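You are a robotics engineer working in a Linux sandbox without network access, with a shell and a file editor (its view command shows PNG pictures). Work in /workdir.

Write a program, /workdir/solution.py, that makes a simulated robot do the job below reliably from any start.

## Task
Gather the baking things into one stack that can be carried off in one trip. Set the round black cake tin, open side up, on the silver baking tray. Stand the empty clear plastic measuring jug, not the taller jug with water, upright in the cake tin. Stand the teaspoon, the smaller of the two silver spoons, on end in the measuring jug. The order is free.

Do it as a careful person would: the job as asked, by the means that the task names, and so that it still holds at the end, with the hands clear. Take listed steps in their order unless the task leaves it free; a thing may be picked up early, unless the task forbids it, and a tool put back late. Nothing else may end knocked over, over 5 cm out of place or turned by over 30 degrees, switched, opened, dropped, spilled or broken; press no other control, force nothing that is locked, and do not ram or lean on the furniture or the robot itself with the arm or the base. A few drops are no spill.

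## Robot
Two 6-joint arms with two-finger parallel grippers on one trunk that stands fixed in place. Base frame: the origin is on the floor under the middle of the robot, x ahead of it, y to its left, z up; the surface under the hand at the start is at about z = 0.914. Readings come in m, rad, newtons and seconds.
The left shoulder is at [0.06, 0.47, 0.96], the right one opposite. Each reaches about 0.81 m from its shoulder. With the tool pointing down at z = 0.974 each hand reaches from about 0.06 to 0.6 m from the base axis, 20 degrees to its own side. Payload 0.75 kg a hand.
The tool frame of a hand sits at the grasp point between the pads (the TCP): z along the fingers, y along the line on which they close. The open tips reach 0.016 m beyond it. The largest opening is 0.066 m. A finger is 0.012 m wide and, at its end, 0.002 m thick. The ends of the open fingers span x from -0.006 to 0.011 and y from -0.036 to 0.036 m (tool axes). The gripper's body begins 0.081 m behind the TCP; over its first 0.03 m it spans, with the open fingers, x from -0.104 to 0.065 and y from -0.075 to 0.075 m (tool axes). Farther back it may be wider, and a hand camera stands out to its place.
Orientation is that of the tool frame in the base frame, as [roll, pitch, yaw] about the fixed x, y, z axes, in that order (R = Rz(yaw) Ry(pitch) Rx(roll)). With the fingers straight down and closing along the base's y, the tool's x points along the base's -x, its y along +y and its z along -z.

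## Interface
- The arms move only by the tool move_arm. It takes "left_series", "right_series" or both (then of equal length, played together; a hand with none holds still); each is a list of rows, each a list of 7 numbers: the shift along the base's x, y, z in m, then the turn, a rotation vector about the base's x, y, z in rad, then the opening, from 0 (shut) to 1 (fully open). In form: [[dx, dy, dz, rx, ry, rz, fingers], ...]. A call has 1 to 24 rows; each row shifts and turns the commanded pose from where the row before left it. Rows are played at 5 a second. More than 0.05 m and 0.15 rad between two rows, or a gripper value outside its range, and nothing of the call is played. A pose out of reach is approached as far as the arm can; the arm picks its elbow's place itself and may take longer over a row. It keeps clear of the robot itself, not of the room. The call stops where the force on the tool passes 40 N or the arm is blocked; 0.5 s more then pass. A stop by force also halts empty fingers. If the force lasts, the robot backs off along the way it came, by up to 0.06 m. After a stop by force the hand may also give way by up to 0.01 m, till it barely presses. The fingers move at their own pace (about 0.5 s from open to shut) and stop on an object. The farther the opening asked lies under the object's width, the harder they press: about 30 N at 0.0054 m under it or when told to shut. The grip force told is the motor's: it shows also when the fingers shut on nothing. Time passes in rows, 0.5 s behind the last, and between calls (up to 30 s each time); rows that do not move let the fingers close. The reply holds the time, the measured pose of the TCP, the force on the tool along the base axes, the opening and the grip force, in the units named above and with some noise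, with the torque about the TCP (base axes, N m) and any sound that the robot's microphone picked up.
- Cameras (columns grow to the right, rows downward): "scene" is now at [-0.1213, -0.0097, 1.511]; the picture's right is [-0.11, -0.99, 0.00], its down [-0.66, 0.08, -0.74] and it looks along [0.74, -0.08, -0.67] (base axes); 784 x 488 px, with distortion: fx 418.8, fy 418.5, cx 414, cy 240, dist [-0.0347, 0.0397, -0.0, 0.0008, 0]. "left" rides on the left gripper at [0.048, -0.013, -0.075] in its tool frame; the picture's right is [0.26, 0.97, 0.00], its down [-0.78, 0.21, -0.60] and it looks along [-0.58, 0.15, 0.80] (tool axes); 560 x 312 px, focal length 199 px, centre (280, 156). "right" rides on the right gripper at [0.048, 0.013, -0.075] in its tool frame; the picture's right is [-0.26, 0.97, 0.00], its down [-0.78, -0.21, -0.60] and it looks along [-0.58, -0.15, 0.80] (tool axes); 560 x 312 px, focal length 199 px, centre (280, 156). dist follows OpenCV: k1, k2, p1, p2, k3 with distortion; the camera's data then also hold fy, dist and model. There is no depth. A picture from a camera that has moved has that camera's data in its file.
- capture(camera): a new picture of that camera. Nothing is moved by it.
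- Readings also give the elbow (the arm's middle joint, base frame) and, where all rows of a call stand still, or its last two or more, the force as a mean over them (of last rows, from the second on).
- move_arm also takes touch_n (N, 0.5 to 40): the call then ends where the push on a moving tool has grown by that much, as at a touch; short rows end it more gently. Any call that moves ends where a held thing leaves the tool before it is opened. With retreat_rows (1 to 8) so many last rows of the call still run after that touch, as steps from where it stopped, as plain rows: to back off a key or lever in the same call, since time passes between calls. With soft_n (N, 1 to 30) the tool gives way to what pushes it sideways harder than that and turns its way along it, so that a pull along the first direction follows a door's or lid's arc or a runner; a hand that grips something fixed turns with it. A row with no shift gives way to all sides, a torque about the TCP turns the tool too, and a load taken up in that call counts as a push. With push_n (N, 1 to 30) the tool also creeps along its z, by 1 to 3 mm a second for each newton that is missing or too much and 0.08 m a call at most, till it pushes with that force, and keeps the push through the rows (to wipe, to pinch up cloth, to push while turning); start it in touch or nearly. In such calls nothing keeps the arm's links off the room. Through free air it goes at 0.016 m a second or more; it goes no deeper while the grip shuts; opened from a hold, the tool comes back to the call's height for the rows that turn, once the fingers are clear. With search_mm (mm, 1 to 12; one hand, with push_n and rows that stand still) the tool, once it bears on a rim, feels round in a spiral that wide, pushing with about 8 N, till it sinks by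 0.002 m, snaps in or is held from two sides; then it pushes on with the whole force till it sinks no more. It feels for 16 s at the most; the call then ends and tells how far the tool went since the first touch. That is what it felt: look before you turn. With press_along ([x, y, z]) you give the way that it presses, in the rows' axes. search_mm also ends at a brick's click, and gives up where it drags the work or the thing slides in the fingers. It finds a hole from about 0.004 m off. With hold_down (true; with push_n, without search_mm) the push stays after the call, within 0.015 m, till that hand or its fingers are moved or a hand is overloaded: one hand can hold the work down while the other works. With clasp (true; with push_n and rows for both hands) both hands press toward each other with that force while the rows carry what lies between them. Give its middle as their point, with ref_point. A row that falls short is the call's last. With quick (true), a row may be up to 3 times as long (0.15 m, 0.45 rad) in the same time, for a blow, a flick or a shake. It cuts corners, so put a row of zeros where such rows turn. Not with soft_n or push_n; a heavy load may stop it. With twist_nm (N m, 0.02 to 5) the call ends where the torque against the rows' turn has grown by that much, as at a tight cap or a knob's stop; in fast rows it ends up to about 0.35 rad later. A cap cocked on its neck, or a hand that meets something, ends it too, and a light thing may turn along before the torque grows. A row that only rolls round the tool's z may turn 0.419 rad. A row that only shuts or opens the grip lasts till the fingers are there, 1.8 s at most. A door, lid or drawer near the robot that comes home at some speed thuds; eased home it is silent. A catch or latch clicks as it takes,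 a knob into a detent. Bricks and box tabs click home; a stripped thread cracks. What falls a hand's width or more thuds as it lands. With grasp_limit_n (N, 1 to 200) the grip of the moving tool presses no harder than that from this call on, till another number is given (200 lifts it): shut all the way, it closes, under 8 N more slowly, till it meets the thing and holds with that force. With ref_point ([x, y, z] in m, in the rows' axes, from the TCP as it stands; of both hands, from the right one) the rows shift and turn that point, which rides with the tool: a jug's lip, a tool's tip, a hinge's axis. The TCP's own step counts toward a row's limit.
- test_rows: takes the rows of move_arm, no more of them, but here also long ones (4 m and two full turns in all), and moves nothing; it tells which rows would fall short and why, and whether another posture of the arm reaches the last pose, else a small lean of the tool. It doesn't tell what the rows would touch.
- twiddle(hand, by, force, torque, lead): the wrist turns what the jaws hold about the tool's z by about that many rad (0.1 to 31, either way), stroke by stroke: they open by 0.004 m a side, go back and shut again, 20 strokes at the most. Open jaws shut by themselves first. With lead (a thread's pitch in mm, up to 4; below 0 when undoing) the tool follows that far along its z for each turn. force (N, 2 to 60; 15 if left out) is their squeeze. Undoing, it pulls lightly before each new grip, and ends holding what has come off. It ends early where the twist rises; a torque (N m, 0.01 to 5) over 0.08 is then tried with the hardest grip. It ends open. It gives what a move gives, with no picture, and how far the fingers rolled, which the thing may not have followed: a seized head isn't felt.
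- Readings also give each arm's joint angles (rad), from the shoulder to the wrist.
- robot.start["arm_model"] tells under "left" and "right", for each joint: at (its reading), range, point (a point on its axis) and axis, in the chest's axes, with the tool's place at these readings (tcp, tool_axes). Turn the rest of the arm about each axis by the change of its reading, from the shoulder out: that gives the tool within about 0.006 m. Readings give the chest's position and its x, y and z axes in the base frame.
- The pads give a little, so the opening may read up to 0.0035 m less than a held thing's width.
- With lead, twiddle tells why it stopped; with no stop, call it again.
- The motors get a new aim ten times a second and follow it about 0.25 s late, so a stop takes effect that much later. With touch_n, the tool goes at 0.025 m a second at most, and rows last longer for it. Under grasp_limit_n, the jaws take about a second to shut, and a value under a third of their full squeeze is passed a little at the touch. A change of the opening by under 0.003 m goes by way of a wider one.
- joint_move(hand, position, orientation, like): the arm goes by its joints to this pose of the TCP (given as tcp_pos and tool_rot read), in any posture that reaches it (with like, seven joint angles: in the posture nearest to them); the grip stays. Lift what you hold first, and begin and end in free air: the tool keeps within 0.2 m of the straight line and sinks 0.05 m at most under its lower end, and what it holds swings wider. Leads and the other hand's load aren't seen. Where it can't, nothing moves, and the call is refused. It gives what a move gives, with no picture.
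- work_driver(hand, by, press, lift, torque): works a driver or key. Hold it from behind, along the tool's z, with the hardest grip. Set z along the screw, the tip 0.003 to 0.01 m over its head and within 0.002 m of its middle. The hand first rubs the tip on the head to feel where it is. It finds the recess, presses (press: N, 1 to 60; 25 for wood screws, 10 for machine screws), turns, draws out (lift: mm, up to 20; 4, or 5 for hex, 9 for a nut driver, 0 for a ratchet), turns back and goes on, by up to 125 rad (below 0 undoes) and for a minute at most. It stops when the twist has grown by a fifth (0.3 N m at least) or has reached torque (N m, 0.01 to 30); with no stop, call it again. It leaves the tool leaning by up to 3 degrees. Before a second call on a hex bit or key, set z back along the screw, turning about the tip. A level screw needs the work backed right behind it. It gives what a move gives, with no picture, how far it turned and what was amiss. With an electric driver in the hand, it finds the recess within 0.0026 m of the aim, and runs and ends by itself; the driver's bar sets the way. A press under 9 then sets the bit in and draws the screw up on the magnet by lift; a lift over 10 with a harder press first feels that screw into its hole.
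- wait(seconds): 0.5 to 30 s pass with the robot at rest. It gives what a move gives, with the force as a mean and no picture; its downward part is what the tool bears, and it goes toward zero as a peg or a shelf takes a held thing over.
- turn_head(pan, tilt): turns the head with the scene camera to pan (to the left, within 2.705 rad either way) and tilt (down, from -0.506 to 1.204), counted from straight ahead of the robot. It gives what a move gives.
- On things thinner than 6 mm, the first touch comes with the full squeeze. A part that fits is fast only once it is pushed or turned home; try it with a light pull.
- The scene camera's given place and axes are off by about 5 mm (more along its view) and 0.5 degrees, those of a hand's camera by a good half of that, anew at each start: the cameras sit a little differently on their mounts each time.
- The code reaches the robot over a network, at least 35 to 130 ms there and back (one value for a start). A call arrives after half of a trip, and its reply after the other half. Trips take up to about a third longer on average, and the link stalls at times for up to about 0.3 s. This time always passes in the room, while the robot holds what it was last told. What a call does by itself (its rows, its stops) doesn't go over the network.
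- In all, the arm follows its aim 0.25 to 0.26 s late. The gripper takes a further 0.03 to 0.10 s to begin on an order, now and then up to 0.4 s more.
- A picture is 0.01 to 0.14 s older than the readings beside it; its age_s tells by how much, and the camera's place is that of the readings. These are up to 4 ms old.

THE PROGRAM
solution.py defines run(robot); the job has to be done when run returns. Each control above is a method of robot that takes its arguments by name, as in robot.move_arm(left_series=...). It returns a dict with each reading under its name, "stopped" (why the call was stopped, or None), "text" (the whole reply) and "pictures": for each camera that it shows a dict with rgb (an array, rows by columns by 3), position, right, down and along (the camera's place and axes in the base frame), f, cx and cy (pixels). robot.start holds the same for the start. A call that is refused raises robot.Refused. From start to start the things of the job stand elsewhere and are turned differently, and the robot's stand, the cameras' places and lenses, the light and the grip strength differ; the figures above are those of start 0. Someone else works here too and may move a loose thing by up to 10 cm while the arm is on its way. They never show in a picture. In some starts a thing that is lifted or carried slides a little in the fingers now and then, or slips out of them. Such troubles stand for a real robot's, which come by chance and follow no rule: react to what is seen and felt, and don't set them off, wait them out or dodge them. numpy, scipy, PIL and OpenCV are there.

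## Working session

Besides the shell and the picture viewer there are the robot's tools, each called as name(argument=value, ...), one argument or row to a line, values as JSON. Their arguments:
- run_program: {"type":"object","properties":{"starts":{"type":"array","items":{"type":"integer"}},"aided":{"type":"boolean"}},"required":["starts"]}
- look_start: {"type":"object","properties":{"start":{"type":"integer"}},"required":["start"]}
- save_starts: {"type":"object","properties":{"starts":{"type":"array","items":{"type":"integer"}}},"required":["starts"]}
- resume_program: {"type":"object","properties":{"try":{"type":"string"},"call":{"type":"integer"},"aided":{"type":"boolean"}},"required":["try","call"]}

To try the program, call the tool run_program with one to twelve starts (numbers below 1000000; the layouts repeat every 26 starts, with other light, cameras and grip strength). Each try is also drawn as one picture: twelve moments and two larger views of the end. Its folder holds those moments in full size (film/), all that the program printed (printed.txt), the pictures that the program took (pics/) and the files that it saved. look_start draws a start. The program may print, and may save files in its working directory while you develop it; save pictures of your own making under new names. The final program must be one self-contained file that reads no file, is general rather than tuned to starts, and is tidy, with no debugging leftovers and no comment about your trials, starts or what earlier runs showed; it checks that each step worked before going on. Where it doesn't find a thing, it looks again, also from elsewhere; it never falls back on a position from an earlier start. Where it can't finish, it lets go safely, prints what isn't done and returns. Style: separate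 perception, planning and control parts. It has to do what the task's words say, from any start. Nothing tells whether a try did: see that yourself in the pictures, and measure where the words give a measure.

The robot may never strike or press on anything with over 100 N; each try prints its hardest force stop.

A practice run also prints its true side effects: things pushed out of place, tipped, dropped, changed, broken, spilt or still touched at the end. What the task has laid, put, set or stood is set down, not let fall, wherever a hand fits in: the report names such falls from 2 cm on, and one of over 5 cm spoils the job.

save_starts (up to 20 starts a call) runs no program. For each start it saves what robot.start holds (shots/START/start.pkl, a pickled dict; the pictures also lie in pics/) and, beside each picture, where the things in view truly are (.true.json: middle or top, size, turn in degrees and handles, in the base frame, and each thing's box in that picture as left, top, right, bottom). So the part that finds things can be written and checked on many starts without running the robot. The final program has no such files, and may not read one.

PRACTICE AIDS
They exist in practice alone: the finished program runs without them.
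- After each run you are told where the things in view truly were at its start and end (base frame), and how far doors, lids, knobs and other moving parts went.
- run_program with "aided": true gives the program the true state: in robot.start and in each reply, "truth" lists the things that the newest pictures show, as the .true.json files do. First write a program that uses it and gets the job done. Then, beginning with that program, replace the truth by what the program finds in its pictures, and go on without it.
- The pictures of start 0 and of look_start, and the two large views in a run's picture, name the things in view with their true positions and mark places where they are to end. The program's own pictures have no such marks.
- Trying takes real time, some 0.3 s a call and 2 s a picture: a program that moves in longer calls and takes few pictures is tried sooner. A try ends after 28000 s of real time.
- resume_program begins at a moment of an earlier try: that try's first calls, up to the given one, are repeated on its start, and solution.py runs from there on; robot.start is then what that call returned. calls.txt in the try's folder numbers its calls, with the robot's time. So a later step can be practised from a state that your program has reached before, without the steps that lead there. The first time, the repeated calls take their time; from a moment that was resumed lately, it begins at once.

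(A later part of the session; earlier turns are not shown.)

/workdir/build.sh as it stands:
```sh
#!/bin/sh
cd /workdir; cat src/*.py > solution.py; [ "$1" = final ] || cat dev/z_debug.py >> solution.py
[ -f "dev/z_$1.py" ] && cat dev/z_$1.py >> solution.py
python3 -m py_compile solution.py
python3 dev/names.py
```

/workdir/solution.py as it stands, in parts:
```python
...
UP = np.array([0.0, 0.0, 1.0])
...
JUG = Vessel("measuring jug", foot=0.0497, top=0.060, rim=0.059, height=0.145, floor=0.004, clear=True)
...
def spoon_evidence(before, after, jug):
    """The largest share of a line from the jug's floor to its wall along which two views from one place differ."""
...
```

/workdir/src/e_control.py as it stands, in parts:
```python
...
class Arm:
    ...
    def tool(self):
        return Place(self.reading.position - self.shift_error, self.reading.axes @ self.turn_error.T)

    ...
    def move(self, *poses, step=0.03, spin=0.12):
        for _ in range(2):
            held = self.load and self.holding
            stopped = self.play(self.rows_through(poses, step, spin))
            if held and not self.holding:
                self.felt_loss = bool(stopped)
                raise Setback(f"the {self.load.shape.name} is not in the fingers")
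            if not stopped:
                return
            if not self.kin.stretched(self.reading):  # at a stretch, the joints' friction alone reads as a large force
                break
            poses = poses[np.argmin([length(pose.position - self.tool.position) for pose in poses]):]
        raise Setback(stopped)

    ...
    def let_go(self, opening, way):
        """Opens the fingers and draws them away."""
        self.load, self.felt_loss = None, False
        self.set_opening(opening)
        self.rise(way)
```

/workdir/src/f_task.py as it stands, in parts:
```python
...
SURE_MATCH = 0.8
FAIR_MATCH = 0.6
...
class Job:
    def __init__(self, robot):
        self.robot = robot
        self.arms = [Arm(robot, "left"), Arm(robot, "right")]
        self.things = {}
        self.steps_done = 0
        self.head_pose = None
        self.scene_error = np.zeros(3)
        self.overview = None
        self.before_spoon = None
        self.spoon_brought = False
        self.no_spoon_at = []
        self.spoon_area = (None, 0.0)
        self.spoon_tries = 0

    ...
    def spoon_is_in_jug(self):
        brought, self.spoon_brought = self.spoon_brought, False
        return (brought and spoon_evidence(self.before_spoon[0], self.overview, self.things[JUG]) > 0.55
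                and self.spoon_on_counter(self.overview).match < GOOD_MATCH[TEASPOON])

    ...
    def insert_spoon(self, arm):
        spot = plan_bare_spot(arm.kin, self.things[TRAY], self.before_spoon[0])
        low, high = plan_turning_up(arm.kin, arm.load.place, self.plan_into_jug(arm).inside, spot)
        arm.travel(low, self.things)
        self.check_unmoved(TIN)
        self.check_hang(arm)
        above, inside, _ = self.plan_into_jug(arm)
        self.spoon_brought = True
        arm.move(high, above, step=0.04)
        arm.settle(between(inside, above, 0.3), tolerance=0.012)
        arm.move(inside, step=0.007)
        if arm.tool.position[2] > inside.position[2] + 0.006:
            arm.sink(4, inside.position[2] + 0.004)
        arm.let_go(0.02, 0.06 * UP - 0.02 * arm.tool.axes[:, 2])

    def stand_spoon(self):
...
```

```bash
cd /workdir && cat dev/z_debug.py dev/z_drop.py && ls -d runs/028_* && for d in runs/028_*; do echo "== $d"; cat $d/printed.txt | head -40; done
```

```text
import pickle, sys, traceback
_out = open('out.txt', 'w'); _log = []; _truth = {}; _job = []; _ev = []
def _note(*a): print(*a, file=_out, flush=True)
def _mm(v): return ','.join(str(int(round(x * 1000))) for x in v)
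def _fmt(x):
    if isinstance(x, Place): return f"<{_mm(x.position)} y{np.degrees(x.yaw):.0f} t{np.degrees(x.tilt):.0f} m{x.match:.2f}>"
    if isinstance(x, (tuple, list)): return ' '.join(_fmt(y) for y in x)
    if isinstance(x, np.ndarray): return _mm(x) if x.size < 4 else f"best {np.degrees(HANDLE_YAWS[np.argmax(x)]):.0f} {x.max():.2f}"
    if isinstance(x, float): return f"{x:.3f}"
    return getattr(x, 'name', str(x))
_depth = [0]
def _trace(name):
    f = globals().get(name)
    if f is None: return
    def g(*a, **k):
        _depth[0] += 1
        try: r = f(*a, **k)
        finally: _depth[0] -= 1
        if not _depth[0]: _note('  =', name, ' '.join(x.name for x in a if hasattr(x, 'name')), _fmt(r))
        return r
    globals()[name] = g
for _n in [n for n in list(globals()) if n.startswith(('find_', 'sight_', 'fit_', 'track_'))] + 'spoon_evidence with_handle plan_transfer plan_spoon_grip plan_insertion plan_cramped_grip plan_bare_spot plan_laying plan_turning_up plan_righting'.split(): _trace(_n)
class _Robot:
    def __init__(self, r): self.r = r; self.start = r.start; self.Refused = r.Refused; self.n = 0; self.see(r.start); self.cmd = {s: np.array(r.start[s + '_tcp_pos']) for s in ('left', 'right')}
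    def see(self, rep):
        ch = []
        for t in rep.get('truth') or []:
            k = {'cake tin': 'tin', 'baking tray': 'tray', 'teaspoon': 'spoon', 'measuring jug': 'jug'}.get(t['name'])
            if not k: continue
            if 'top' in t: k = 'jb'
            v = (np.array(t.get('centre', t.get('top'))), t['yaw'], t.get('tilt', 0), t.get('foot_top_z', [0])[0])
            o = _truth.get(k)
            if o is None or np.abs(o[0] - v[0]).max() > 0.0005 or o[1:] != v[1:]:
                ch.append(f"{k}[{_mm(v[0])}]" if k == 'jb' else f"{k}[{_mm(v[0])} y{v[1]:.0f} t{v[2]} f{v[3]*1000:.0f}]")
            _truth[k] = v
        return ' '.join(ch)
    def __getattr__(self, name):
        def call(**k):
            rep = getattr(self.r, name)(**k); self.n += 1
            st = [f.name for f in traceback.extract_stack()[:-1] if f.name not in ('play', 'g')][-3:]
            ch = self.see(rep)
            if name == 'capture':
                pic = dict(rep['pictures'][k['camera']]); pic['rgb'] = cv2.imencode('.png', np.asarray(pic['rgb']))[1]
                j = _job[0]
                _log.append(dict(n=self.n, cam=k['camera'], tag='/'.join(st), pic=pic, truth=dict(_truth),
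                                 things={s.name: (p.position.copy(), p.axes.copy()) for s, p in j.things.items()},
                                 arms={a.side: (a.reading.position, a.reading.axes, a.shift_error, a.turn_error, a.width) for a in j.arms}))
                _note(self.n, 'PIC', len(_log) - 1, k['camera'], '/'.join(st), ch)
            elif name == 'move_arm':
                s = 'left' if 'left_series' in k else 'right'
                self.cmd[s] = self.cmd[s] + np.array(k[s + '_series'])[:, :3].sum(0)
                if rep['stopped']: self.cmd[s] = np.array(rep[s + '_tcp_pos'])
                _note(self.n, rep['clock'], s[0], '/'.join(st[-2:]), _mm(rep[s + '_tcp_pos']), 'off', _mm(rep[s + '_tcp_pos'] - self.cmd[s]), 'Fz', rep[s + '_contact_force'][2], 'w', round(rep[s + '_grip_width'] * 1000, 1),
                      (rep['stopped'] or '').replace('stopped in ', '').replace('the force on the tool changed by as much as was asked', 'TOUCH').split(';')[0],
                      *[f"{a}:{b}" for a, b in rep.items() if 'sound' in a or 'hear' in a], ch)
                _ev.append(dict(n=self.n, side=s, tag='/'.join(f.name for f in traceback.extract_stack()), pos=np.array(rep[s + '_tcp_pos']), rot=rep[s + '_tool_rot'], w=rep[s + '_grip_width'], F=rep[s + '_contact_force'], stop=rep['stopped'], truth=dict(_truth),
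                                err=[(a.shift_error, a.turn_error) for a in _job[0].arms if a.side == s][0]))
            return rep
        return call
_init = Job.__init__
def _i(self, robot): _init(self, robot); _job.append(self)
Job.__init__ = _i
_sb = Setback.__init__
def _s(self, *a): _sb(self, *a); _note('SETBACK', *a)
Setback.__init__ = _s
_run = run
def run(robot):
    r = _Robot(robot); _note('start', {k: (_mm(v[0]), v[1]) for k, v in _truth.items()})
    try: _run(r)
    except Exception: _note(traceback.format_exc()); print(traceback.format_exc()[-150:])
    pickle.dump(_log, open('log.pkl', 'wb')); pickle.dump(_ev, open('ev.pkl', 'wb'))


import os
_rng = np.random.default_rng(int.from_bytes(os.urandom(4), 'little')); _drops = [2]; _ins = Job.insert_spoon
def _drop(self, arm):
    if not _drops[0]: return _ins(self, arm)
    _drops[0] -= 1
    above, inside, _ = self.plan_into_jug(arm)
    low, high = plan_turning_up(arm.kin, arm.load.place, inside, plan_bare_spot(arm.kin, self.things[TRAY], self.before_spoon[0]))
    arm.travel(low, self.things); self.spoon_brought = True
    share = _rng.uniform(0.1, 0.6) if _drops[0] else _rng.uniform(0.5, 0.85)
    arm.move(high, between(high, above, share), step=0.04); _note('FORCED DROP', round(share, 2))
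    arm.set_opening(0.012); arm.set_opening(0); arm.felt_loss = True; self.spoon_tries = 0
    raise Setback('forced drop')
Job.insert_spoon = _drop
MAX_ROUNDS = 10
runs/028_start226
runs/028_start228
runs/028_start231
runs/028_start234
runs/028_start235
== runs/028_start226
Looking again: the cake tin has been moved.
Looking again: the teaspoon is not in the fingers.
Looking again: forced drop.
Looking again: the teaspoon is not in the fingers.
The stack is complete.
== runs/028_start228
Looking again: forced drop.
Looking again: forced drop.
The stack is complete.
== runs/028_start231
Looking again: the cake tin slid in the fingers.
Looking again: the teaspoon is not in the fingers.
Looking again: stopped in row 3 (left hand): the held thing left the tool; the commanded pose is now the measured one.
Looking again: forced drop.
Looking again: forced drop.
The stack is complete.
== runs/028_start234
Looking again: forced drop.
Looking again: forced drop.
Looking again: no hand can get at the teaspoon.
Looking again: no hand can get at the teaspoon.
Looking again: no hand can get at the teaspoon.
Looking again: no hand can get at the teaspoon.
Looking again: no hand can get at the teaspoon.
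Not done: the teaspoon in the measuring jug.
== runs/028_start235
Looking again: the cake tin has been moved.
Looking again: forced drop.
Looking again: forced drop.
Looking again: the teaspoon could not be found.
Looking again: the teaspoon could not be found.
Looking again: the teaspoon could not be found.
Looking again: the teaspoon could not be found.
Not done: the teaspoon in the measuring jug.
```

```bash
cd /workdir && ls dev && cat dev/rep.py dev/t20.py dev/ed.py && ls runs/028_*228* runs/028_*228*/pics | head -100
```

```text
after.txt
before.txt
ed.py
fallen.pkl
fits13.pkl
fits7.pkl
grid0.png
grid1.png
grid2.png
grid3.png
grid4.png
names.py
pv.py
rep.py
summ.py
t1.py
t10.py
t11.py
t12.py
t13.py
t14.py
t15.py
t16.py
t17.py
t18.py
t19.py
t2.py
t20.py
t21.py
t22.py
t23.py
t24.py
t25.py
t3.py
t4.py
t5.py
t6.py
t7.py
t8.py
t9.py
util.py
v.png
w.png
z_debug.py
z_drop.py
"""compact report of runs: python3 -m dev.rep PREFIX"""
from dev.util import *
import re
from scipy.spatial.transform import Rotation
mm=lambda v:','.join(str(int(round(x*1000))) for x in np.atleast_1d(v))
for d in sorted(sum((glob.glob(f'runs/{p}*') for p in sys.argv[1:]),[]),key=lambda d:(d[:8],int(d.split('start')[1]))):
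    E=pickle.load(open(d+'/ev.pkl','rb')); txt=open(d+'/out.txt').read(); o=[]
    for i,e in enumerate(E):
        T=e['truth']; 
        if not T or i<2: continue
        P=E[i-1]['truth']; R=Rotation.from_euler('xyz',e['rot']).as_matrix(); h=-R[:2,0]/np.linalg.norm(R[:2,0]); H=np.array([h,[-h[1],h[0]]])
        near=lambda: min(('tin','jug'),key=lambda k:abs(np.linalg.norm(T[k][0][:2]-e['pos'][:2])-(.1 if k=='tin' else .06))+abs(e['pos'][2]-(.96 if k=='tin' else 1.04)))
        if 'pinch/set_opening' in e['tag']:
            k=near(); kk='jb' if k=='jug' else k; Q=E[i-3]['truth']
            o.append(f"{k} push {mm(H@(T[kk][0]-Q[kk][0])[:2])} t{T[k][2]} e {mm(H@e['err'][0][:2])},{mm(e['err'][0][2])} w{e['w']*1e3:.1f}")
        if 'set_down/let_go/set_opening' in e['tag']:
            k=near(); o.append(f"fall {mm(P[k][0][2]-T[k][0][2])} t{P[k][2]} F{E[i-1]['F'][2]:.0f}")
        if 'insert_spoon/let_go/set_opening' in e['tag']:
            F=E[-1]['truth']; j0=[x for x in E[:i] if 'take_spoon' in x['tag']][-1]['truth']
            o.append(f"spoon fall {mm(P['spoon'][0][2]-F['spoon'][0][2])} t{P['spoon'][2]}>{F['spoon'][2]} at {mm(H@(P['spoon'][0]-j0['jb'][0])[:2])} jug t{P['jug'][2]} moved {mm(np.linalg.norm(F['jb'][0]-j0['jb'][0]))}")
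        if 'shut_on_surface' in e['tag'] and 'shut_on_surface' in E[i-1]['tag']: o.append(f"sp z{mm(e['pos'][2])} F{e['F'][2]:.0f} w{e['w']*1e3:.1f}")
    print(d[5:],' | '.join(o))
    x=re.findall(r'SETBACK (.*)',txt)+re.findall(r'(spoon_evidence .*)',txt)+re.findall(r'(\w*Error.*)',txt)
    print('    hand',' '.join(re.findall(r'find_from_hand .* m0?(.\d+)>',txt)),'; held',' '.join(re.findall(r'find_held .* m0?(.\d+)>',txt)),';','; '.join(y[:70] for y in x))
"""fallen spoon finder on forced drops: run[:after_idx]"""
from dev.t18 import *
import time
from multiprocessing import Pool
SH={'cake tin':TIN,'baking tray':TRAY,'measuring jug':JUG}
def cases(r):
    txt=open(f'runs/{r}/out.txt').read(); out=[]; last=b=None; pend=False
    for l in txt.split('\n'):
        m=re.match(r'\d+ PIC (\d+) scene next_step/survey',l)
        if m:
            last=int(m[1])
            if pend: out.append((r,b,last)); pend=False
        if 'close_look' in l: b=last
        if re.search('SETBACK (forced|the teaspoon is not in)',l) and b is not None: pend=True
    return out
def one(c):
    r,b,k=c; L=load(r); B,A=View(L[b]['pic']),View(L[k]['pic']); T=L[k]['truth']['spoon']; c=A.project(T[0])
    if T[0][2]<.5: return None
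    th={SH[n]:Place(*p) for n,p in L[min(k+1,len(L)-1)]['things'].items()}; T0=L[b]['truth']['spoon']; s0=Place(flat(T0[0])+.914*UP,about(2,np.radians(T0[1])))
    tr=find_tray(past(A,TIN,th[TIN]),th[TRAY].position,.03); A.position[2]-=tr.position[2]-.914; B.position=A.position
    way=flat(th[JUG].position-s0.position); area=(s0.position+way/2,length(way)/2+.18); B=past(B,TEASPOON,s0.shifted(flat(th[TIN].position-L[k]['truth']['tin'][0])))
    t0=time.time(); f=find_fallen_teaspoon(B,th,A,th,*area,()); dt=time.time()-t0; S=new_silhouettes(B,A,area[0],th,0)
    e=about(2,np.radians(T[1])).T@(f.to_base([0,0,.007])-T[0])*1e3
    p,w,_=TEASPOON.pattern(.004,.001); im=dots(up(A.rgb,3),A.project(f.to_base(p[w>.4])),3)
    return f"{r}:{k} m{f.match:.2f} e {e.round()} dy {np.degrees(wrap(f.yaw-np.radians(T[1]))):.0f} t {np.degrees(f.tilt):.0f}/{T[2]} {dt:.1f}s",lab(crop(im,c*3,280,240),f'{r[-3:]}:{k}'),crop(up(norm(S.image,0,1),3),c*3,280,240)
if __name__=='__main__':
    C=[]
    for a in sys.argv[1:]:
        if ':' in a: r,b,k=a.split(':'); C.append((r,int(b),int(k)))
        else: C+=sum((cases(d[5:]) for d in sorted(glob.glob(f'runs/{a}*'))),[])
    R=[x for x in Pool(2).map(one,C) if x]; print('\n'.join(x[0] for x in R)); sheet(sum(([x[1],x[2]] for x in R),[]),6)
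def sub(f,a,b):
    f='/workdir/src/'+f if '/' not in f else f
    s=open(f).read(); assert s.count(a)==1,(f,a,s.count(a)); open(f,'w').write(s.replace(a,b))
def between(f,a,b,new):
    f='/workdir/src/'+f if '/' not in f else f
    s=open(f).read(); i=s.index(a); j=s.index(b,i) if b else len(s); open(f,'w').write(s[:i]+new+s[j:])
runs/028_start228:
calls.txt
ev.pkl
film
film.png
log.pkl
out.txt
pics
printed.txt
solution.py

runs/028_start228/pics:
000_left.json
000_left.png
000_right.json
000_right.png
000_scene.json
000_scene.png
005_scene.json
005_scene.png
008_right.json
008_right.png
010_scene.json
010_scene.png
014_scene.json
014_scene.png
017_scene.json
017_scene.png
019_scene.json
019_scene.png
021_scene.json
021_scene.png
030_scene.json
030_scene.png
033_left.json
033_left.png
035_scene.json
035_scene.png
039_scene.json
039_scene.png
041_scene.json
041_scene.png
045_scene.json
045_scene.png
046_right.json
046_right.png
048_scene.json
048_scene.png
049_right.json
049_right.png
060_scene.json
060_scene.png
063_left.json
063_left.png
066_left.json
066_left.png
069_left.json
069_left.png
079_left.json
079_left.png
096_scene.json
096_scene.png
099_left.json
099_left.png
125_scene.json
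125_scene.png
127_left.json
127_left.png
131_left.json
131_left.png
134_left.json
134_left.png
139_left.json
139_left.png
155_scene.json
155_scene.png
```

```bash
cd /workdir && tail -32 runs/028_start228/out.txt | cut -c1-220; cat dev/pv.py dev/util.py; grep -h "spoon_evidence" runs/02[2-8]*/out.txt | awk '{print $3}' | sort -n | tr '\n' ' '
```

```text
113 PIC 26 left close_look/hand_view/look 
  = find_teaspoon_handle  <380,253,914 y-45 t0 m0.91>
114 220.8 l settle/move 340,290,944 off -3,3,-77 Fz 6.7 w 38.1  
115 223.4 l sink/press_down 341,291,932 off -2,3,-89 Fz 8.5 w 38.1  
116 224.8 l sink/press_down 341,290,931 off -2,3,-90 Fz 13.0 w 38.1  
117 PIC 27 left close_look/hand_view/look 
  = find_teaspoon_handle  <383,255,914 y-44 t0 m0.91>
118 227.4 l shut_on_surface/press_down 341,290,930 off -2,3,-90 Fz 7.2 w 16.5  
119 228.4 l shut_on_surface/press_down 340,289,930 off -3,2,-91 Fz 12.6 w 12.7  spoon[375,249,921 y-45 t18 f910]
120 229.4 l shut_on_surface/press_down 340,289,930 off -3,2,-91 Fz 5.7 w 10.3  spoon[374,248,921 y-44 t18 f910]
121 231.6 l shut_on_surface/press_down 341,289,930 off -2,2,-91 Fz 5.0 w 7.4  spoon[373,245,921 y-48 t18 f910]
122 233.2 l rise/move 338,293,958 off -5,6,-108 Fz -11.0 w 7.4  spoon[371,251,948 y-47 t18 f935]
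  = plan_insertion  <377,-34,1230 y122 t120 m0.00> <395,-63,1059 y122 t136 m0.00> 1.410
  = plan_bare_spot  385,224,914
  = plan_turning_up  <399,213,1082 y143 t136 m0.00> <399,213,1232 y143 t136 m0.00>
123 239.0 l travel/move 375,242,1113 off -3,6,-100 Fz -6.5 w 7.4  spoon[363,220,1064 y-140 t83 f995]
124 240.9 l travel/move 396,217,1084 off -4,6,-101 Fz -6.7 w 7.4  spoon[391,218,1032 y133 t74 f963]
125 243.3 l _drop/move 384,61,1222 off 0,6,-104 Fz -10.1 w 7.4  spoon[386,52,1170 y93 t86 f1100]
FORCED DROP 0.63
126 244.3 l _drop/set_opening 385,59,1224 off 0,5,-102 Fz -6.8 w 12.5  heard:thud spoon[437,-7,929 y136 t1 f922]
127 245.3 l _drop/set_opening 385,59,1224 off 0,4,-102 Fz -8.2 w 0.0  spoon[439,-6,929 y136 t18 f918]
SETBACK forced drop
128 246.3 l let_go/set_opening 385,59,1224 off 0,4,-102 Fz -7.9 w 38.0  
129 248.3 l rise/move 363,83,1292 off 2,0,-108 Fz -13.9 w 38.0  
130 252.0 l travel/move 242,600,1219 off 3,6,-99 Fz 10.1 w 65.8  
131 PIC 28 scene next_step/survey/scene 
  = find_vessel cake tin <405,-30,914 y0 t0 m0.88>
  = find_tray  <446,-26,914 y7 t0 m0.99>
  = find_vessel cake tin <401,-30,918 y0 t0 m0.91>
  = find_jug  <386,-48,922 y52 t0 m0.54>
  = spoon_evidence  0.650
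  = find_teaspoon  <136,386,914 y-93 t0 m0.46>
"""usage: run:idx[:x,y,z[:zoom]] ..."""
from dev.util import *
G=source(); ims=[]; C={}
for a in sys.argv[1:]:
    f=a.split(':'); L=C.setdefault(f[0],None) or load(f[0]); C[f[0]]=L; e=L[int(f[1])]; im=e['pic']['rgb']
    if len(f)>2:
        v=G['View'](e['pic']); k=float(f[3]) if len(f)>3 else 1.5
        im=crop(im,v.project(np.array(eval(f[2]))),int(560/k),int(312/k))
    ims.append(lab(cv2.resize(im,(560,312),interpolation=cv2.INTER_CUBIC),f'{f[0]} {f[1]}'))
sheet(ims,min(3,len(ims)))
import cv2,numpy as np,pickle,glob,sys,json
def source():
    G={}
    exec(compile(''.join(open(f).read() for f in sorted(glob.glob('/workdir/src/*.py'))),'sol','exec'),G); return G
def sheet(ims,cols,path='dev/v.png',size=None):
    if size: ims=[cv2.resize(i,size,interpolation=cv2.INTER_AREA if size[0]<i.shape[1] else cv2.INTER_CUBIC) for i in ims]
    ims=[np.dstack([i]*3) if i.ndim==2 else i for i in ims]
    while len(ims)%cols: ims.append(np.zeros_like(ims[0]))
    g=np.vstack([np.hstack(ims[i:i+cols]) for i in range(0,len(ims),cols)])
    cv2.imwrite(path,g[:,:,::-1] if g.ndim==3 else g)
def lab(im,t):
    im=np.ascontiguousarray(im).copy(); cv2.putText(im,str(t),(4,16),0,0.55,(255,255,0),1,cv2.LINE_AA); return im
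def up(im,k): return cv2.resize(im,None,fx=k,fy=k,interpolation=cv2.INTER_CUBIC)
def dots(im,px,k,col=(0,255,0),r=1):
    for p in px:
        if np.abs(p).max()<3000: cv2.circle(im,tuple(int(v) for v in np.round((p+0.5)*k-0.5)),r,col,-1)
    return im
def draw(G,view,shape,place,im=None,col=(0,255,0),k=2):
    if im is None: im=up(view.rgb,k)
    _,px,n,seen,us=G['outline_samples'](view,shape,place.position[None],place.axes,60)[:5]
    dots(im,px[seen&~us],k,(255,0,0)); return dots(im,px[us],k,col)
def load(run):
    L=pickle.load(open(f'/workdir/runs/{run}/log.pkl','rb'))
    for e in L:
        if np.asarray(e['pic']['rgb']).ndim<3: e['pic']['rgb']=cv2.imdecode(e['pic']['rgb'],1)
    return L
def crop(im,c,w,h):
    x=int(np.clip(c[0]-w/2,0,im.shape[1]-w)); y=int(np.clip(c[1]-h/2,0,im.shape[0]-h)); return im[y:y+h,x:x+w]
def norm(a,lo=None,hi=None):
    lo=np.percentile(a,1) if lo is None else lo; hi=np.percentile(a,99) if hi is None else hi
    return (np.clip((a-lo)/(hi-lo),0,1)*255).astype(np.uint8)
0.000 0.000 0.000 0.000 0.000 0.000 0.000 0.000 0.000 0.000 0.050 0.075 0.075 0.075 0.100 0.200 0.650 0.875 0.875 1.000 1.000 1.000 1.000 1.000 1.000 1.000 1.000 1.000 1.000 1.000 1.000 1.000 1.000 1.000 1.000 1.000 1.000 1.000 1.000 1.000 1.000 1.000 1.000 1.000 
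```

```bash
cd /workdir && grep -n "SETBACK\|FORCED\|spoon\[" runs/028_start231/out.txt | cut -c1-200 | head -90
```

```text
24:SETBACK the cake tin slid in the fingers
147:92 148.7 l shut_on_surface/press_down 412,395,932 off -1,4,-13 Fz 8.9 w 7.4  spoon[367,372,921 y-152 t0 f914]
148:93 150.2 l rise/move 410,397,958 off -3,5,-32 Fz -8.5 w 7.4  spoon[365,373,949 y-152 t2 f939]
149:94 151.4 l rise/move 413,395,979 off -2,5,-30 Fz -7.3 w 0.2  spoon[374,381,922 y-147 t18 f909]
150:SETBACK the teaspoon is not in the fingers
151:95 152.5 l settle/move 413,395,975 off 0,0,0 Fz -5.5 w 0.2 row 3 (left hand): the held thing left the tool spoon[374,381,921 y-147 t18 f910]
152:SETBACK stopped in row 3 (left hand): the held thing left the tool; the commanded pose is now the measured one
155:98 156.9 l sink/press_down 412,395,932 off 3,-2,-3 Fz 10.3 w 0.2  spoon[375,380,921 y-146 t0 f914]
157:100 159.7 l let_go/set_opening 412,395,932 off 3,-2,-2 Fz -1.6 w 38.0  spoon[367,391,921 y-132 t18 f910]
158:101 161.7 l rise/move 430,408,1000 off 1,0,-8 Fz -5.2 w 38.0  spoon[367,392,921 y-132 t18 f910]
184:117 191.1 l shut_on_surface/press_down 404,426,932 off 2,0,-15 Fz 8.5 w 9.8  spoon[368,391,921 y-133 t18 f910]
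186:119 194.7 l rise/move 403,426,962 off 1,0,-30 Fz -9.7 w 7.2  spoon[367,391,952 y-132 t16 f940]
190:120 199.4 l travel/move 433,277,1088 off 3,-1,-15 Fz 6.3 w 7.2  spoon[431,276,1040 y158 t81 f969]
191:121 201.2 l _drop/move 432,252,1216 off 2,1,-21 Fz -10.6 w 7.2  spoon[430,252,1168 y156 t79 f1097]
192:FORCED DROP 0.11
193:122 202.6 l _drop/set_opening 432,252,1216 off 3,1,-21 Fz 0.2 w 12.1  heard:thud spoon[514,186,925 y144 t174 f911]
194:123 203.6 l _drop/set_opening 432,252,1216 off 2,1,-21 Fz 0.7 w 0.0  spoon[514,186,922 y144 t176 f911]
195:SETBACK forced drop
219:137 231.9 l shut_on_surface/press_down 526,175,931 off 1,-4,-34 Fz 15.0 w 13.1  spoon[514,185,922 y142 t176 f911]
220:138 232.9 l shut_on_surface/press_down 525,174,931 off 0,-5,-34 Fz 8.5 w 10.2  spoon[512,183,922 y138 t176 f911]
221:139 235.1 l shut_on_surface/press_down 525,173,931 off 0,-6,-34 Fz 10.9 w 5.5  spoon[510,180,922 y149 t158 f910]
222:140 236.7 l rise/move 525,177,957 off 0,-2,-53 Fz -6.1 w 5.5  spoon[510,184,948 y149 t159 f934]
223:141 237.9 l rise/move 527,176,970 off 2,0,-60 Fz -8.6 w 5.5  spoon[512,182,961 y149 t158 f948]
226:142 240.7 l put_back/move 530,174,1113 off 8,-4,-63 Fz -9.3 w 5.5  spoon[517,179,1101 y149 t154 f1072]
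227:143 246.1 l travel/move 421,287,1007 off 5,-5,-51 Fz 1.8 w 5.5  spoon[428,269,998 y-70 t156 f983]
228:144 247.5 l travel/move 400,306,986 off 4,-3,-48 Fz 0.2 w 5.5  spoon[412,292,975 y-50 t155 f959]
229:145 248.9 l settle/move 402,307,944 off 2,-1,-47 Fz 0.6 w 5.5  spoon[414,293,934 y-49 t155 f920]
230:146 251.1 l sink/press_down 402,308,935 off 2,-1,-56 Fz 3.5 w 5.5  spoon[414,293,926 y-49 t155 f910]
231:147 252.5 l sink/press_down 402,308,932 off 3,0,-59 Fz 10.8 w 5.5  spoon[415,293,923 y-49 t154 f907]
233:149 255.3 l let_go/set_opening 404,309,933 off 4,0,-58 Fz -0.5 w 29.7  spoon[418,295,922 y-49 t176 f911]
261:166 293.0 l shut_on_surface/press_down 383,331,930 off 2,-2,-70 Fz 7.8 w 12.8  spoon[417,294,922 y-48 t176 f911]
262:167 294.2 l shut_on_surface/press_down 383,331,930 off 2,-2,-70 Fz 10.0 w 9.9  spoon[417,294,922 y-47 t176 f911]
263:168 296.4 l shut_on_surface/press_down 383,330,929 off 2,-2,-70 Fz 5.2 w 7.4  spoon[418,293,922 y-46 t176 f911]
264:169 298.0 l rise/move 381,334,958 off 0,1,-86 Fz -10.1 w 7.4  spoon[415,296,950 y-46 t176 f938]
268:170 303.7 l travel/move 414,272,1109 off 1,2,-79 Fz -8.5 w 7.4  spoon[402,254,1061 y-132 t100 f991]
269:171 305.3 l travel/move 432,248,1082 off 1,2,-78 Fz -8.0 w 7.3  spoon[426,249,1035 y147 t102 f965]
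270:172 307.7 l _drop/move 448,82,1219 off 3,2,-82 Fz -10.7 w 6.9  spoon[451,75,1175 y-36 t87 f1105]
271:FORCED DROP 0.74
272:173 309.5 l _drop/set_opening 449,81,1219 off 3,2,-82 Fz -3.2 w 11.8  spoon[397,177,920 y10 t177 f911]
273:174 310.5 l _drop/set_opening 449,81,1219 off 3,2,-82 Fz -2.2 w 0.0  spoon[398,177,922 y11 t176 f911]
274:SETBACK forced drop
302:191 349.4 l shut_on_surface/press_down 346,174,928 off 3,2,-89 Fz 8.8 w 14.0  spoon[398,177,922 y10 t176 f911]
303:192 350.9 l shut_on_surface/press_down 345,174,928 off 3,2,-89 Fz 10.4 w 10.6  spoon[398,171,922 y3 t176 f911]
304:193 353.1 l shut_on_surface/press_down 346,174,928 off 3,1,-89 Fz 9.1 w 6.8  spoon[399,167,923 y0 t177 f913]
305:194 354.7 l rise/move 344,175,955 off 2,3,-108 Fz -8.8 w 6.8  spoon[397,169,948 y0 t177 f937]
306:195 355.9 l rise/move 346,173,972 off 2,2,-109 Fz -8.5 w 6.8  spoon[399,167,967 y0 t177 f957]
310:196 361.5 l travel/move 388,267,1107 off 4,-2,-96 Fz 5.6 w 6.1  spoon[390,277,1056 y90 t100 f984]
311:197 362.9 l travel/move 399,276,1090 off 2,0,-92 Fz 5.3 w 6.1  spoon[394,276,1037 y147 t100 f967]
312:198 PIC 45 scene insert_spoon/check_unmoved/scene spoon[394,276,1036 y148 t100 f966]
317:200 367.5 l insert_spoon/move 463,15,1212 off 7,0,-102 Fz -13.0 w 6.1  spoon[466,6,1160 y-53 t86 f1090]
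318:201 369.9 l settle/move 468,0,1104 off 4,-1,-95 Fz 6.6 w 6.1  spoon[466,-5,1051 y132 t93 f981]
319:202 372.5 l insert_spoon/move 476,-5,1049 off 3,-1,-92 Fz 6.6 w 6.1  spoon[471,-7,995 y131 t98 f925]
320:203 374.3 l let_go/set_opening 476,-5,1048 off 3,-1,-92 Fz -5.9 w 19.9  jug[450,5,994 y-161 t0 f922] spoon[448,25,989 y-56 t66 f922] jb[463,10,926]
321:204 376.1 l rise/move 470,3,1088 off 7,-4,-125 Fz -8.4 w 19.9  jug[449,5,994 y-161 t0 f922] spoon[447,25,989 y-57 t66 f922] jb[463,9,926]
```

```bash
cd /workdir && cp -r src old/src_028 && python3 - <<'E'
from dev.ed import *
sub('f_task.py',"        self.spoon_brought = False\n        self.no_spoon_at","        self.proof_needed = np.inf\n        self.no_spoon_at")
sub('f_task.py','''        brought, self.spoon_brought = self.spoon_brought, False
        return (brought and spoon_evidence(self.before_spoon[0], self.overview, self.things[JUG]) > 0.55
''','''        needed, self.proof_needed = self.proof_needed, np.inf
        return (needed < 1 and spoon_evidence(self.before_spoon[0], self.overview, self.things[JUG]) > needed
''')
sub('f_task.py',"        self.spoon_brought = True\n","        self.proof_needed = SURE_MATCH  # a spoon that slips on the way in may land in the jug or beside it\n")
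sub('f_task.py',"        arm.let_go(0.02, 0.06 * UP - 0.02 * arm.tool.axes[:, 2])\n","        self.proof_needed = FAIR_MATCH\n        arm.let_go(0.02, 0.06 * UP - 0.02 * arm.tool.axes[:, 2])\n")
sub('e_control.py',"            if held and not self.holding:\n","            if self.load and not self.holding and (held or stopped):\n")
sub('e_control.py',"            held = self.load and self.holding\n","            held = self.holding\n")
sub('/workdir/dev/z_drop.py',"self.spoon_brought = True","self.proof_needed = SURE_MATCH")
E
./build.sh; wc -l solution.py
```

```text
undefined set() unused {'sys'}
1678 solution.py
```

run_program(
  starts=[236,237,238,239,240,241,242,243,244,245,246,247],
  aided=true,
)

```text
start 236: the program ran to its end; ended at 148 s after 85 calls; force stops 0; side effects: none; picture: runs/029_start236/film.png
truly, at the start (base frame, m): cake tin middle [0.413, -0.307, 0.951], turned -86.0 degrees; baking tray middle [0.477, 0.056, 0.923], turned 5.0 degrees; measuring jug middle [0.556, 0.367, 0.986], turned -75.0 degrees; teaspoon middle [0.377, 0.424, 0.921], turned 143.0 degrees; measuring jug top [0.552, 0.381, 0.918], turned -75.0 degrees
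truly, at the end (base frame, m): cake tin middle [0.442, 0.055, 0.955], turned -56.0 degrees; baking tray middle [0.477, 0.056, 0.923], turned 5.0 degrees; measuring jug middle [0.445, 0.065, 0.994], turned -94.0 degrees; teaspoon middle [0.476, 0.065, 0.993], turned 142.0 degrees; dinner plate middle [0.43, 0.745, 0.933], turned -73.0 degrees; dinner plate middle [0.43, 0.745, 0.926], turned -90.0 degrees
The stack is complete.

start 237: the program ran to its end; ended at 148 s after 80 calls; force stops 0; side effects: none; picture: runs/029_start237/film.png
truly, at the start (base frame, m): cake tin middle [0.5, -0.34, 0.951], turned 12.0 degrees; baking tray middle [0.5, 0.05, 0.923], turned 0.0 degrees; measuring jug middle [0.628, 0.311, 0.986], turned -132.0 degrees; teaspoon middle [0.462, 0.371, 0.921], turned 121.0 degrees; measuring jug top [0.638, 0.322, 0.918], turned -132.0 degrees
truly, at the end (base frame, m): cake tin middle [0.46, 0.052, 0.955], turned 12.0 degrees; baking tray middle [0.5, 0.05, 0.923], turned 0.0 degrees; measuring jug middle [0.469, 0.056, 0.994], turned -150.0 degrees; teaspoon middle [0.492, 0.037, 0.992], turned 117.0 degrees; measuring jug top [0.482, 0.063, 0.926], turned -150.0 degrees; dinner plate middle [0.48, 0.695, 0.933], turned -73.0 degrees; dinner plate middle [0.48, 0.695, 0.926], turned -90.0 degrees
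The stack is complete.

start 238: the program ran to its end; ended at 315 s after 155 calls; force stops 3, the hardest at 40 N; side effects: none; picture: runs/029_start238/film.png
truly, at the start (base frame, m): cake tin middle [0.437, -0.299, 0.951], turned -148.0 degrees; baking tray middle [0.479, 0.065, 0.923], turned 177.0 degrees; measuring jug middle [0.652, 0.338, 0.986], turned 18.0 degrees; teaspoon middle [0.366, 0.328, 0.921], turned -44.0 degrees; measuring jug top [0.638, 0.333, 0.918], turned 18.0 degrees
truly, at the end (base frame, m): cake tin middle [0.451, 0.068, 0.955], turned -161.0 degrees; baking tray middle [0.479, 0.065, 0.923], turned 177.0 degrees; measuring jug middle [0.448, 0.066, 0.994], turned 23.0 degrees; teaspoon middle [0.45, 0.078, 0.988], turned -101.0 degrees; measuring jug top [0.434, 0.061, 0.926], turned 23.0 degrees; dinner plate middle [0.43, 0.695, 0.933], turned -73.0 degrees; dinner plate middle [0.43, 0.695, 0.926], turned -90.0 degrees
Looking again: the teaspoon is not under the fingers.
Looking again: the teaspoon is not in the fingers.
Looking again: stopped in row 2 (left hand): the force on the tool passed its limit at 40 N (the readings are from after the stop); the commanded pose is now the measured one.
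The stack is complete.

start 239: the program ran to its end; ended at 264 s after 142 calls; force stops 0; side effects: none; picture: runs/029_start239/film.png
truly, at the start (base frame, m): cake tin middle [0.548, -0.268, 0.951], turned 118.0 degrees; baking tray middle [0.515, 0.06, 0.923], turned -176.0 degrees; measuring jug middle [0.593, 0.427, 0.986], turned -12.0 degrees; teaspoon middle [0.33, 0.366, 0.921], turned 108.0 degrees; measuring jug top [0.579, 0.43, 0.918], turned -12.0 degrees
truly, at the end (base frame, m): cake tin middle [0.459, 0.058, 0.955], turned 107.0 degrees; baking tray middle [0.515, 0.06, 0.923], turned -175.0 degrees; measuring jug middle [0.453, 0.061, 0.994], turned -25.0 degrees; teaspoon middle [0.455, 0.041, 0.992], turned 148.0 degrees; dinner plate middle [0.48, 0.695, 0.933], turned -73.0 degrees; dinner plate middle [0.48, 0.695, 0.926], turned -90.0 degrees
Looking again: the measuring jug has been moved.
Looking again: the teaspoon is not in the fingers.
Looking again: the teaspoon is not in the fingers.
Looking again: the teaspoon is not in the fingers.
The stack is complete.

start 240: the program ran to its end; ended at 168 s after 91 calls; force stops 0; side effects: none; picture: runs/029_start240/film.png
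truly, at the start (base frame, m): cake tin middle [0.533, -0.281, 0.951], turned 159.0 degrees; baking tray middle [0.5, 0.05, 0.923], turned 0.0 degrees; measuring jug middle [0.602, 0.267, 0.986], turned -179.0 degrees; teaspoon middle [0.338, 0.225, 0.921], turned -3.0 degrees; measuring jug top [0.617, 0.267, 0.918], turned -179.0 degrees
truly, at the end (base frame, m): cake tin middle [0.455, 0.055, 0.955], turned 146.0 degrees; baking tray middle [0.5, 0.05, 0.923], turned 0.0 degrees; measuring jug middle [0.466, 0.055, 0.994], turned -179.0 degrees; teaspoon middle [0.504, 0.039, 0.992], turned 160.0 degrees; dinner plate middle [0.48, 0.695, 0.933], turned -73.0 degrees; dinner plate middle [0.48, 0.695, 0.926], turned -90.0 degrees
The stack is complete.

start 241: the program ran to its end; ended at 162 s after 88 calls; force stops 0; side effects: none; picture: runs/029_start241/film.png
truly, at the start (base frame, m): cake tin middle [0.485, -0.319, 0.951], turned 15.0 degrees; baking tray middle [0.504, 0.018, 0.923], turned -3.0 degrees; measuring jug middle [0.604, 0.311, 0.986], turned -77.0 degrees; teaspoon middle [0.328, 0.325, 0.921], turned 178.0 degrees; measuring jug top [0.601, 0.325, 0.918], turned -77.0 degrees
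truly, at the end (base frame, m): cake tin middle [0.436, 0.024, 0.955], turned 15.0 degrees; baking tray middle [0.504, 0.018, 0.923], turned -3.0 degrees; measuring jug middle [0.437, 0.031, 0.994], turned -90.0 degrees; teaspoon middle [0.456, 0.025, 0.991], turned 144.0 degrees; measuring jug top [0.437, 0.045, 0.926], turned -90.0 degrees; dinner plate middle [0.43, 0.695, 0.933], turned -73.0 degrees; dinner plate middle [0.43, 0.695, 0.926], turned -90.0 degrees
Looking again: the measuring jug has been moved.
The stack is complete.

start 242: the program ran to its end; ended at 167 s after 86 calls; force stops 0; side effects: none; picture: runs/029_start242/film.png
truly, at the start (base frame, m): cake tin middle [0.56, -0.288, 0.951], turned -17.0 degrees; baking tray middle [0.55, 0.05, 0.923], turned 0.0 degrees; measuring jug middle [0.626, 0.387, 0.986], turned -155.0 degrees; teaspoon middle [0.395, 0.311, 0.921], turned -63.0 degrees; measuring jug top [0.639, 0.393, 0.918], turned -155.0 degrees
truly, at the end (base frame, m): cake tin middle [0.487, 0.054, 0.955], turned -19.0 degrees; baking tray middle [0.55, 0.05, 0.923], turned 0.0 degrees; measuring jug middle [0.496, 0.056, 0.994], turned -144.0 degrees; teaspoon middle [0.527, 0.051, 0.99], turned 137.0 degrees; measuring jug top [0.508, 0.065, 0.926], turned -144.0 degrees; dinner plate middle [0.53, 0.695, 0.933], turned -73.0 degrees; dinner plate middle [0.53, 0.695, 0.926], turned -90.0 degrees
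Looking again: the measuring jug has been moved.
The stack is complete.

start 243: the program ran to its end; ended at 208 s after 105 calls; force stops 0; side effects: none; picture: runs/029_start243/film.png
truly, at the start (base frame, m): cake tin middle [0.507, -0.325, 0.951], turned -72.0 degrees; baking tray middle [0.5, 0.05, 0.923], turned 0.0 degrees; measuring jug middle [0.544, 0.345, 0.986], turned -143.0 degrees; teaspoon middle [0.36, 0.363, 0.921], turned 57.0 degrees; measuring jug top [0.556, 0.354, 0.918], turned -143.0 degrees
truly, at the end (base frame, m): cake tin middle [0.45, 0.054, 0.955], turned -76.0 degrees; baking tray middle [0.5, 0.05, 0.923], turned 0.0 degrees; measuring jug middle [0.458, 0.06, 0.994], turned -151.0 degrees; teaspoon middle [0.488, 0.049, 0.99], turned 149.0 degrees; dinner plate middle [0.48, 0.695, 0.933], turned -73.0 degrees; dinner plate middle [0.48, 0.695, 0.926], turned -90.0 degrees
Looking again: the cake tin has been moved.
Looking again: the teaspoon is not in the fingers.
The stack is complete.

start 244: the program ran to its end; ended at 269 s after 145 calls; force stops 0; side effects: measuring jug tipped; baking sheet was pushed out of place; picture: runs/029_start244/film.png
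truly, at the start (base frame, m): cake tin middle [0.346, -0.209, 0.951], turned -151.0 degrees; baking tray middle [0.41, 0.097, 0.923], turned 1.0 degrees; measuring jug middle [0.528, 0.331, 0.986], turned 180.0 degrees; teaspoon middle [0.348, 0.384, 0.921], turned -160.0 degrees; measuring jug top [0.543, 0.331, 0.918], turned 180.0 degrees
truly, at the end (base frame, m): cake tin middle [0.515, 0.37, 0.955], turned -170.0 degrees; baking tray middle [0.535, 0.382, 0.923], turned -25.0 degrees; measuring jug middle [0.684, 0.543, 0.965], turned -79.0 degrees; teaspoon middle [0.474, 0.56, 0.921], turned 149.0 degrees; measuring jug top [0.748, 0.571, 0.964], turned -79.0 degrees; dinner plate middle [0.43, 0.745, 0.933], turned -73.0 degrees; dinner plate middle [0.43, 0.745, 0.926], turned -90.0 degrees
Looking again: the cake tin slid in the fingers.
Looking again: no arm can take the measuring jug to its place.
Looking again: no arm can take the measuring jug to its place.
Looking again: no arm can take the measuring jug to its place.
Looking again: no arm can take the measuring jug to its place.
Looking again: no arm can take the measuring jug to its place.
Looking again: no arm can take the measuring jug to its place.
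Looking again: the measuring jug was not gripped.
Looking again: the measuring jug was not gripped.
Looking again: the measuring jug was not gripped.
Looking again: no arm can take the measuring jug to its place.
Looking again: the measuring jug was not gripped.
Looking again: the measuring jug was not gripped.
Looking again: the measuring jug was not gripped.
Not done: the measuring jug in the cake tin, the teaspoon in the measuring jug.

start 245: the program ran to its end; ended at 151 s after 78 calls; force stops 0; side effects: none; picture: runs/029_start245/film.png
truly, at the start (base frame, m): cake tin middle [0.575, -0.274, 0.951], turned 60.0 degrees; baking tray middle [0.5, 0.05, 0.923], turned 0.0 degrees; measuring jug middle [0.509, 0.365, 0.986], turned -146.0 degrees; teaspoon middle [0.314, 0.281, 0.921], turned -112.0 degrees; measuring jug top [0.521, 0.373, 0.918], turned -146.0 degrees
truly, at the end (base frame, m): cake tin middle [0.459, 0.054, 0.955], turned 43.0 degrees; baking tray middle [0.5, 0.05, 0.923], turned 0.0 degrees; measuring jug middle [0.467, 0.058, 0.994], turned -145.0 degrees; teaspoon middle [0.496, 0.044, 0.991], turned 149.0 degrees; measuring jug top [0.479, 0.066, 0.926], turned -145.0 degrees; dinner plate middle [0.48, 0.695, 0.933], turned -73.0 degrees; dinner plate middle [0.48, 0.695, 0.926], turned -90.0 degrees
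The stack is complete.

start 246: the program ran to its end; ended at 159 s after 89 calls; force stops 0; side effects: none; picture: runs/029_start246/film.png
truly, at the start (base frame, m): cake tin middle [0.511, -0.199, 0.951], turned 167.0 degrees; baking tray middle [0.485, 0.089, 0.923], turned 0.0 degrees; measuring jug middle [0.493, 0.441, 0.986], turned -174.0 degrees; teaspoon middle [0.332, 0.351, 0.921], turned 105.0 degrees; measuring jug top [0.508, 0.443, 0.918], turned -174.0 degrees
truly, at the end (base frame, m): cake tin middle [0.466, 0.093, 0.955], turned 168.0 degrees; baking tray middle [0.485, 0.089, 0.923], turned 0.0 degrees; measuring jug middle [0.475, 0.096, 0.994], turned -157.0 degrees; teaspoon middle [0.514, 0.073, 0.994], turned 152.0 degrees; measuring jug top [0.488, 0.101, 0.926], turned -157.0 degrees; dinner plate middle [0.43, 0.745, 0.933], turned -73.0 degrees; dinner plate middle [0.43, 0.745, 0.926], turned -90.0 degrees
Looking again: the cake tin has been moved.
The stack is complete.

start 247: the program ran to its end; ended at 148 s after 81 calls; force stops 0; side effects: none; picture: runs/029_start247/film.png
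truly, at the start (base frame, m): cake tin middle [0.51, -0.339, 0.951], turned 115.0 degrees; baking tray middle [0.488, -0.008, 0.923], turned -167.0 degrees; measuring jug middle [0.58, 0.318, 0.986], turned 104.0 degrees; teaspoon middle [0.353, 0.252, 0.921], turned -149.0 degrees; measuring jug top [0.583, 0.304, 0.918], turned 104.0 degrees
truly, at the end (base frame, m): cake tin middle [0.424, -0.019, 0.955], turned 106.0 degrees; baking tray middle [0.488, -0.008, 0.923], turned -167.0 degrees; measuring jug middle [0.421, -0.027, 0.994], turned 33.0 degrees; teaspoon middle [0.428, -0.056, 0.992], turned 131.0 degrees; measuring jug top [0.409, -0.035, 0.926], turned 33.0 degrees; dinner plate middle [0.43, 0.645, 0.933], turned -73.0 degrees; dinner plate middle [0.43, 0.645, 0.926], turned -90.0 degrees
The stack is complete.
```

```bash
cd /workdir && head -80 runs/029_start244/out.txt | cut -c1-240
```

```text
start {'tin': ('346,-209,951', -151.0), 'tray': ('410,97,923', 1.0), 'jug': ('528,331,986', 180.0), 'spoon': ('348,384,921', -160.0), 'jb': ('543,331,918', 180.0)}
1 2.8 l travel/move 244,597,1210 off 3,3,0 Fz 14.5 w 66.0  
2 4.6 r travel/move 246,-596,1205 off 4,-1,-6 Fz -10.1 w 66.0  
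4 PIC 0 scene next_step/survey/scene 
  = find_vessel cake tin <338,-203,914 y0 t0 m0.97>
  = find_tray  <379,118,927 y1 t0 m0.71>
  = find_vessel cake tin <330,-200,914 y0 t0 m0.96>
  = find_jug  <519,328,914 y-180 t0 m0.83>
  = plan_transfer cake tin <39,-92,46 y-161 t157 m0.00> 349,117,918 -0.175
5 12.9 r travel/move 239,-229,1118 off -1,-1,4 Fz 5.8 w 66.0  
6 PIC 1 right sight/hand_view/look 
  = find_from_hand cake tin <363,-216,920 y-1 t3 m0.95>
7 14.9 r travel/move 378,-309,1041 off -2,0,4 Fz 8.3 w 66.0  
8 PIC 2 scene pinch/check_unmoved/scene 
  = find_again cake tin <330,-200,914 y0 t0 m0.96>
9 17.2 r settle/move 394,-302,962 off -2,1,5 Fz 8.3 w 66.0  
10 18.4 r pinch/set_opening 395,-303,961 off -1,0,4 Fz 11.5 w 3.0  tin[361,-214,952 y-158 t1 f913]
11 PIC 3 scene transfer/pinch/scene 
  = find_pinched cake tin <344,-207,913 y-6 t2 m0.96>
12 20.1 r settle/move 392,-306,984 off -4,-2,-18 Fz -15.9 w 3.0  tin[356,-216,974 y-157 t3 f931]
13 21.3 r settle/move 395,-302,1005 off -4,-2,-19 Fz -14.8 w 3.0  tin[359,-213,997 y-157 t1 f958]
14 PIC 4 scene transfer/lift/scene 
  = find_held cake tin <347,-206,951 y-7 t2 m0.97>
15 25.1 r transfer/move 392,11,1082 off 0,-4,-5 Fz -10.7 w 5.3  tin[349,70,995 y-158 t31 f890] tray[453,259,923 y-19 t0 f914] jug[559,406,986 y-141 t0 f914] spoon[378,432,921 y156 t4 f913] jb[570,415,918]
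16 PIC 5 scene transfer/set_down/scene spoon[378,432,921 y156 t5 f913]
  = find_again baking tray <379,118,914 y1 t0 m0.71>
  = find_held cake tin <324,78,998 y-6 t7 m0.46>
17 27.6 r set_down/move 418,42,1045 off -2,-3,-2 Fz -2.2 w 5.9  tin[368,117,982 y-155 t21 f896] tray[476,313,923 y-24 t0 f914] jug[584,454,986 y-131 t0 f914] spoon[414,491,921 y150 t6 f913] jb[593,465,918]
18 PIC 6 scene transfer/set_down/scene tin[368,118,982 y-155 t21 f896] tray[476,314,923 y-24 t0 f914] jug[584,454,987 y-131 t0 f914]
  = find_again baking tray <379,118,914 y1 t0 m0.71>
  = find_held cake tin <349,125,976 y-7 t11 m0.52>
19 30.0 r set_down/move 420,49,1008 off -4,1,-6 Fz -10.2 w 7.1  tin[389,138,958 y-162 t4 f910] tray[496,345,923 y-24 t0 f914] jug[601,485,986 y-126 t0 f914] spoon[435,523,921 y149 t5 f913] jb[610,497,918]
20 PIC 7 scene transfer/set_down/scene 
  = find_again baking tray <378,4,914 y0 t0 m0.60>
  = find_held cake tin <368,134,921 y-10 t5 m0.94>
21 36.2 r set_down/move 399,-83,995 off -2,3,-16 Fz 3.1 w 6.5  tin[375,10,952 y-165 t0 f914] tray[497,347,923 y-24 t0 f914] jug[602,487,986 y-126 t0 f914] spoon[436,525,921 y149 t5 f913] jb[611,499,918]
22 37.0 r set_down/move 399,-86,995 off -2,2,-16 Fz 2.2 w 6.5  tin[374,7,951 y-165 t0 f914]
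23 38.4 r sink/press_down 399,-86,994 off -2,2,-16 Fz 6.7 w 6.5  
24 39.7 r sink/press_down 399,-86,994 off -2,2,-16 Fz 6.9 w 6.5  
25 41.2 r let_go/set_opening 399,-88,994 off -2,1,-17 Fz 0.2 w 49.7  
26 43.2 r rise/move 382,-102,1065 off 0,0,-30 Fz -9.8 w 49.7  
27 46.8 r travel/move 246,-598,1226 off 4,-3,-13 Fz -9.9 w 65.6  
28 PIC 8 scene next_step/survey/scene 
  = find_vessel cake tin <357,12,914 y0 t0 m0.97>
  = find_tray  <489,349,900 y-24 t0 m0.91>
  = find_vessel cake tin <367,13,914 y0 t0 m0.97>
  = find_jug  <603,504,914 y-124 t0 m0.70>
  = plan_transfer cake tin <52,86,46 y150 t168 m0.00> 489,349,918 0.000
29 55.5 l travel/move 275,64,1103 off -3,5,-1 Fz -9.0 w 66.0  
30 PIC 9 left sight/hand_view/look 
  = find_from_hand cake tin <371,3,923 y-0 t1 m0.86>
31 57.5 l travel/move 412,91,1046 off -3,3,-2 Fz -3.7 w 66.0  
32 PIC 10 scene pinch/check_unmoved/scene 
  = find_again cake tin <367,13,914 y0 t0 m0.97>
33 59.7 l settle/move 420,86,973 off -3,0,3 Fz 7.4 w 66.0  
34 60.7 l settle/move 420,89,966 off -2,1,2 Fz 6.5 w 66.0  
35 61.9 l pinch/set_opening 421,90,966 off -1,2,1 Fz 4.8 w 2.8  tin[371,9,951 y-167 t0 f914]
36 PIC 11 scene transfer/pinch/scene 
  = find_pinched cake tin <365,14,912 y-1 t1 m0.97>
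37 63.6 l settle/move 420,91,999 off -2,3,-10 Fz -10.7 w 5.8  tin[367,11,956 y-169 t3 f912]
38 PIC 12 scene transfer/lift/scene 
  = find_held cake tin <364,19,914 y-2 t4 m0.97>
SETBACK the cake tin slid in the fingers
39 64.9 l settle/move 422,89,1008 off -4,2,-6 Fz -10.8 w 6.6  tin[370,11,960 y-169 t5 f909]
40 67.1 l sink/press_down 424,90,992 off -1,2,-23 Fz 6.4 w 5.6  tin[372,8,952 y-168 t1 f913]
41 68.4 l sink/press_down 424,90,990 off -1,2,-25 Fz 12.1 w 5.6  tin[372,7,951 y-168 t0 f914]
42 69.8 l sink/press_down 424,90,990 off -1,2,-25 Fz 9.4 w 5.6  
43 71.0 l let_go/set_opening 424,90,990 off -1,2,-25 Fz 6.3 w 66.0  
44 72.8 l rise/move 419,94,1051 off -1,1,-37 Fz -11.3 w 66.0  
45 76.6 l travel/move 248,598,1224 off 5,5,-24 Fz 12.3 w 66.0  
46 PIC 13 scene next_step/survey/scene 
  = find_vessel cake tin <365,13,914 y0 t0 m0.97>
  = find_tray  <491,350,912 y-24 t0 m0.93>
  = find_vessel cake tin <367,13,914 y0 t0 m0.97>
  = find_jug  <607,507,914 y-124 t0 m0.69>
  = plan_transfer cake tin <52,86,46 y150 t168 m0.00> 491,350,918 0.000
47 85.6 l travel/move 276,62,1101 off -1,5,-27 Fz -8.9 w 66.0  
48 PIC 14 left sight/hand_view/look 
  = find_from_hand cake tin <369,4,923 y-0 t1 m0.84>
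49 87.5 l travel/move 408,92,1045 off -5,2,-29 Fz -8.0 w 66.0  
```

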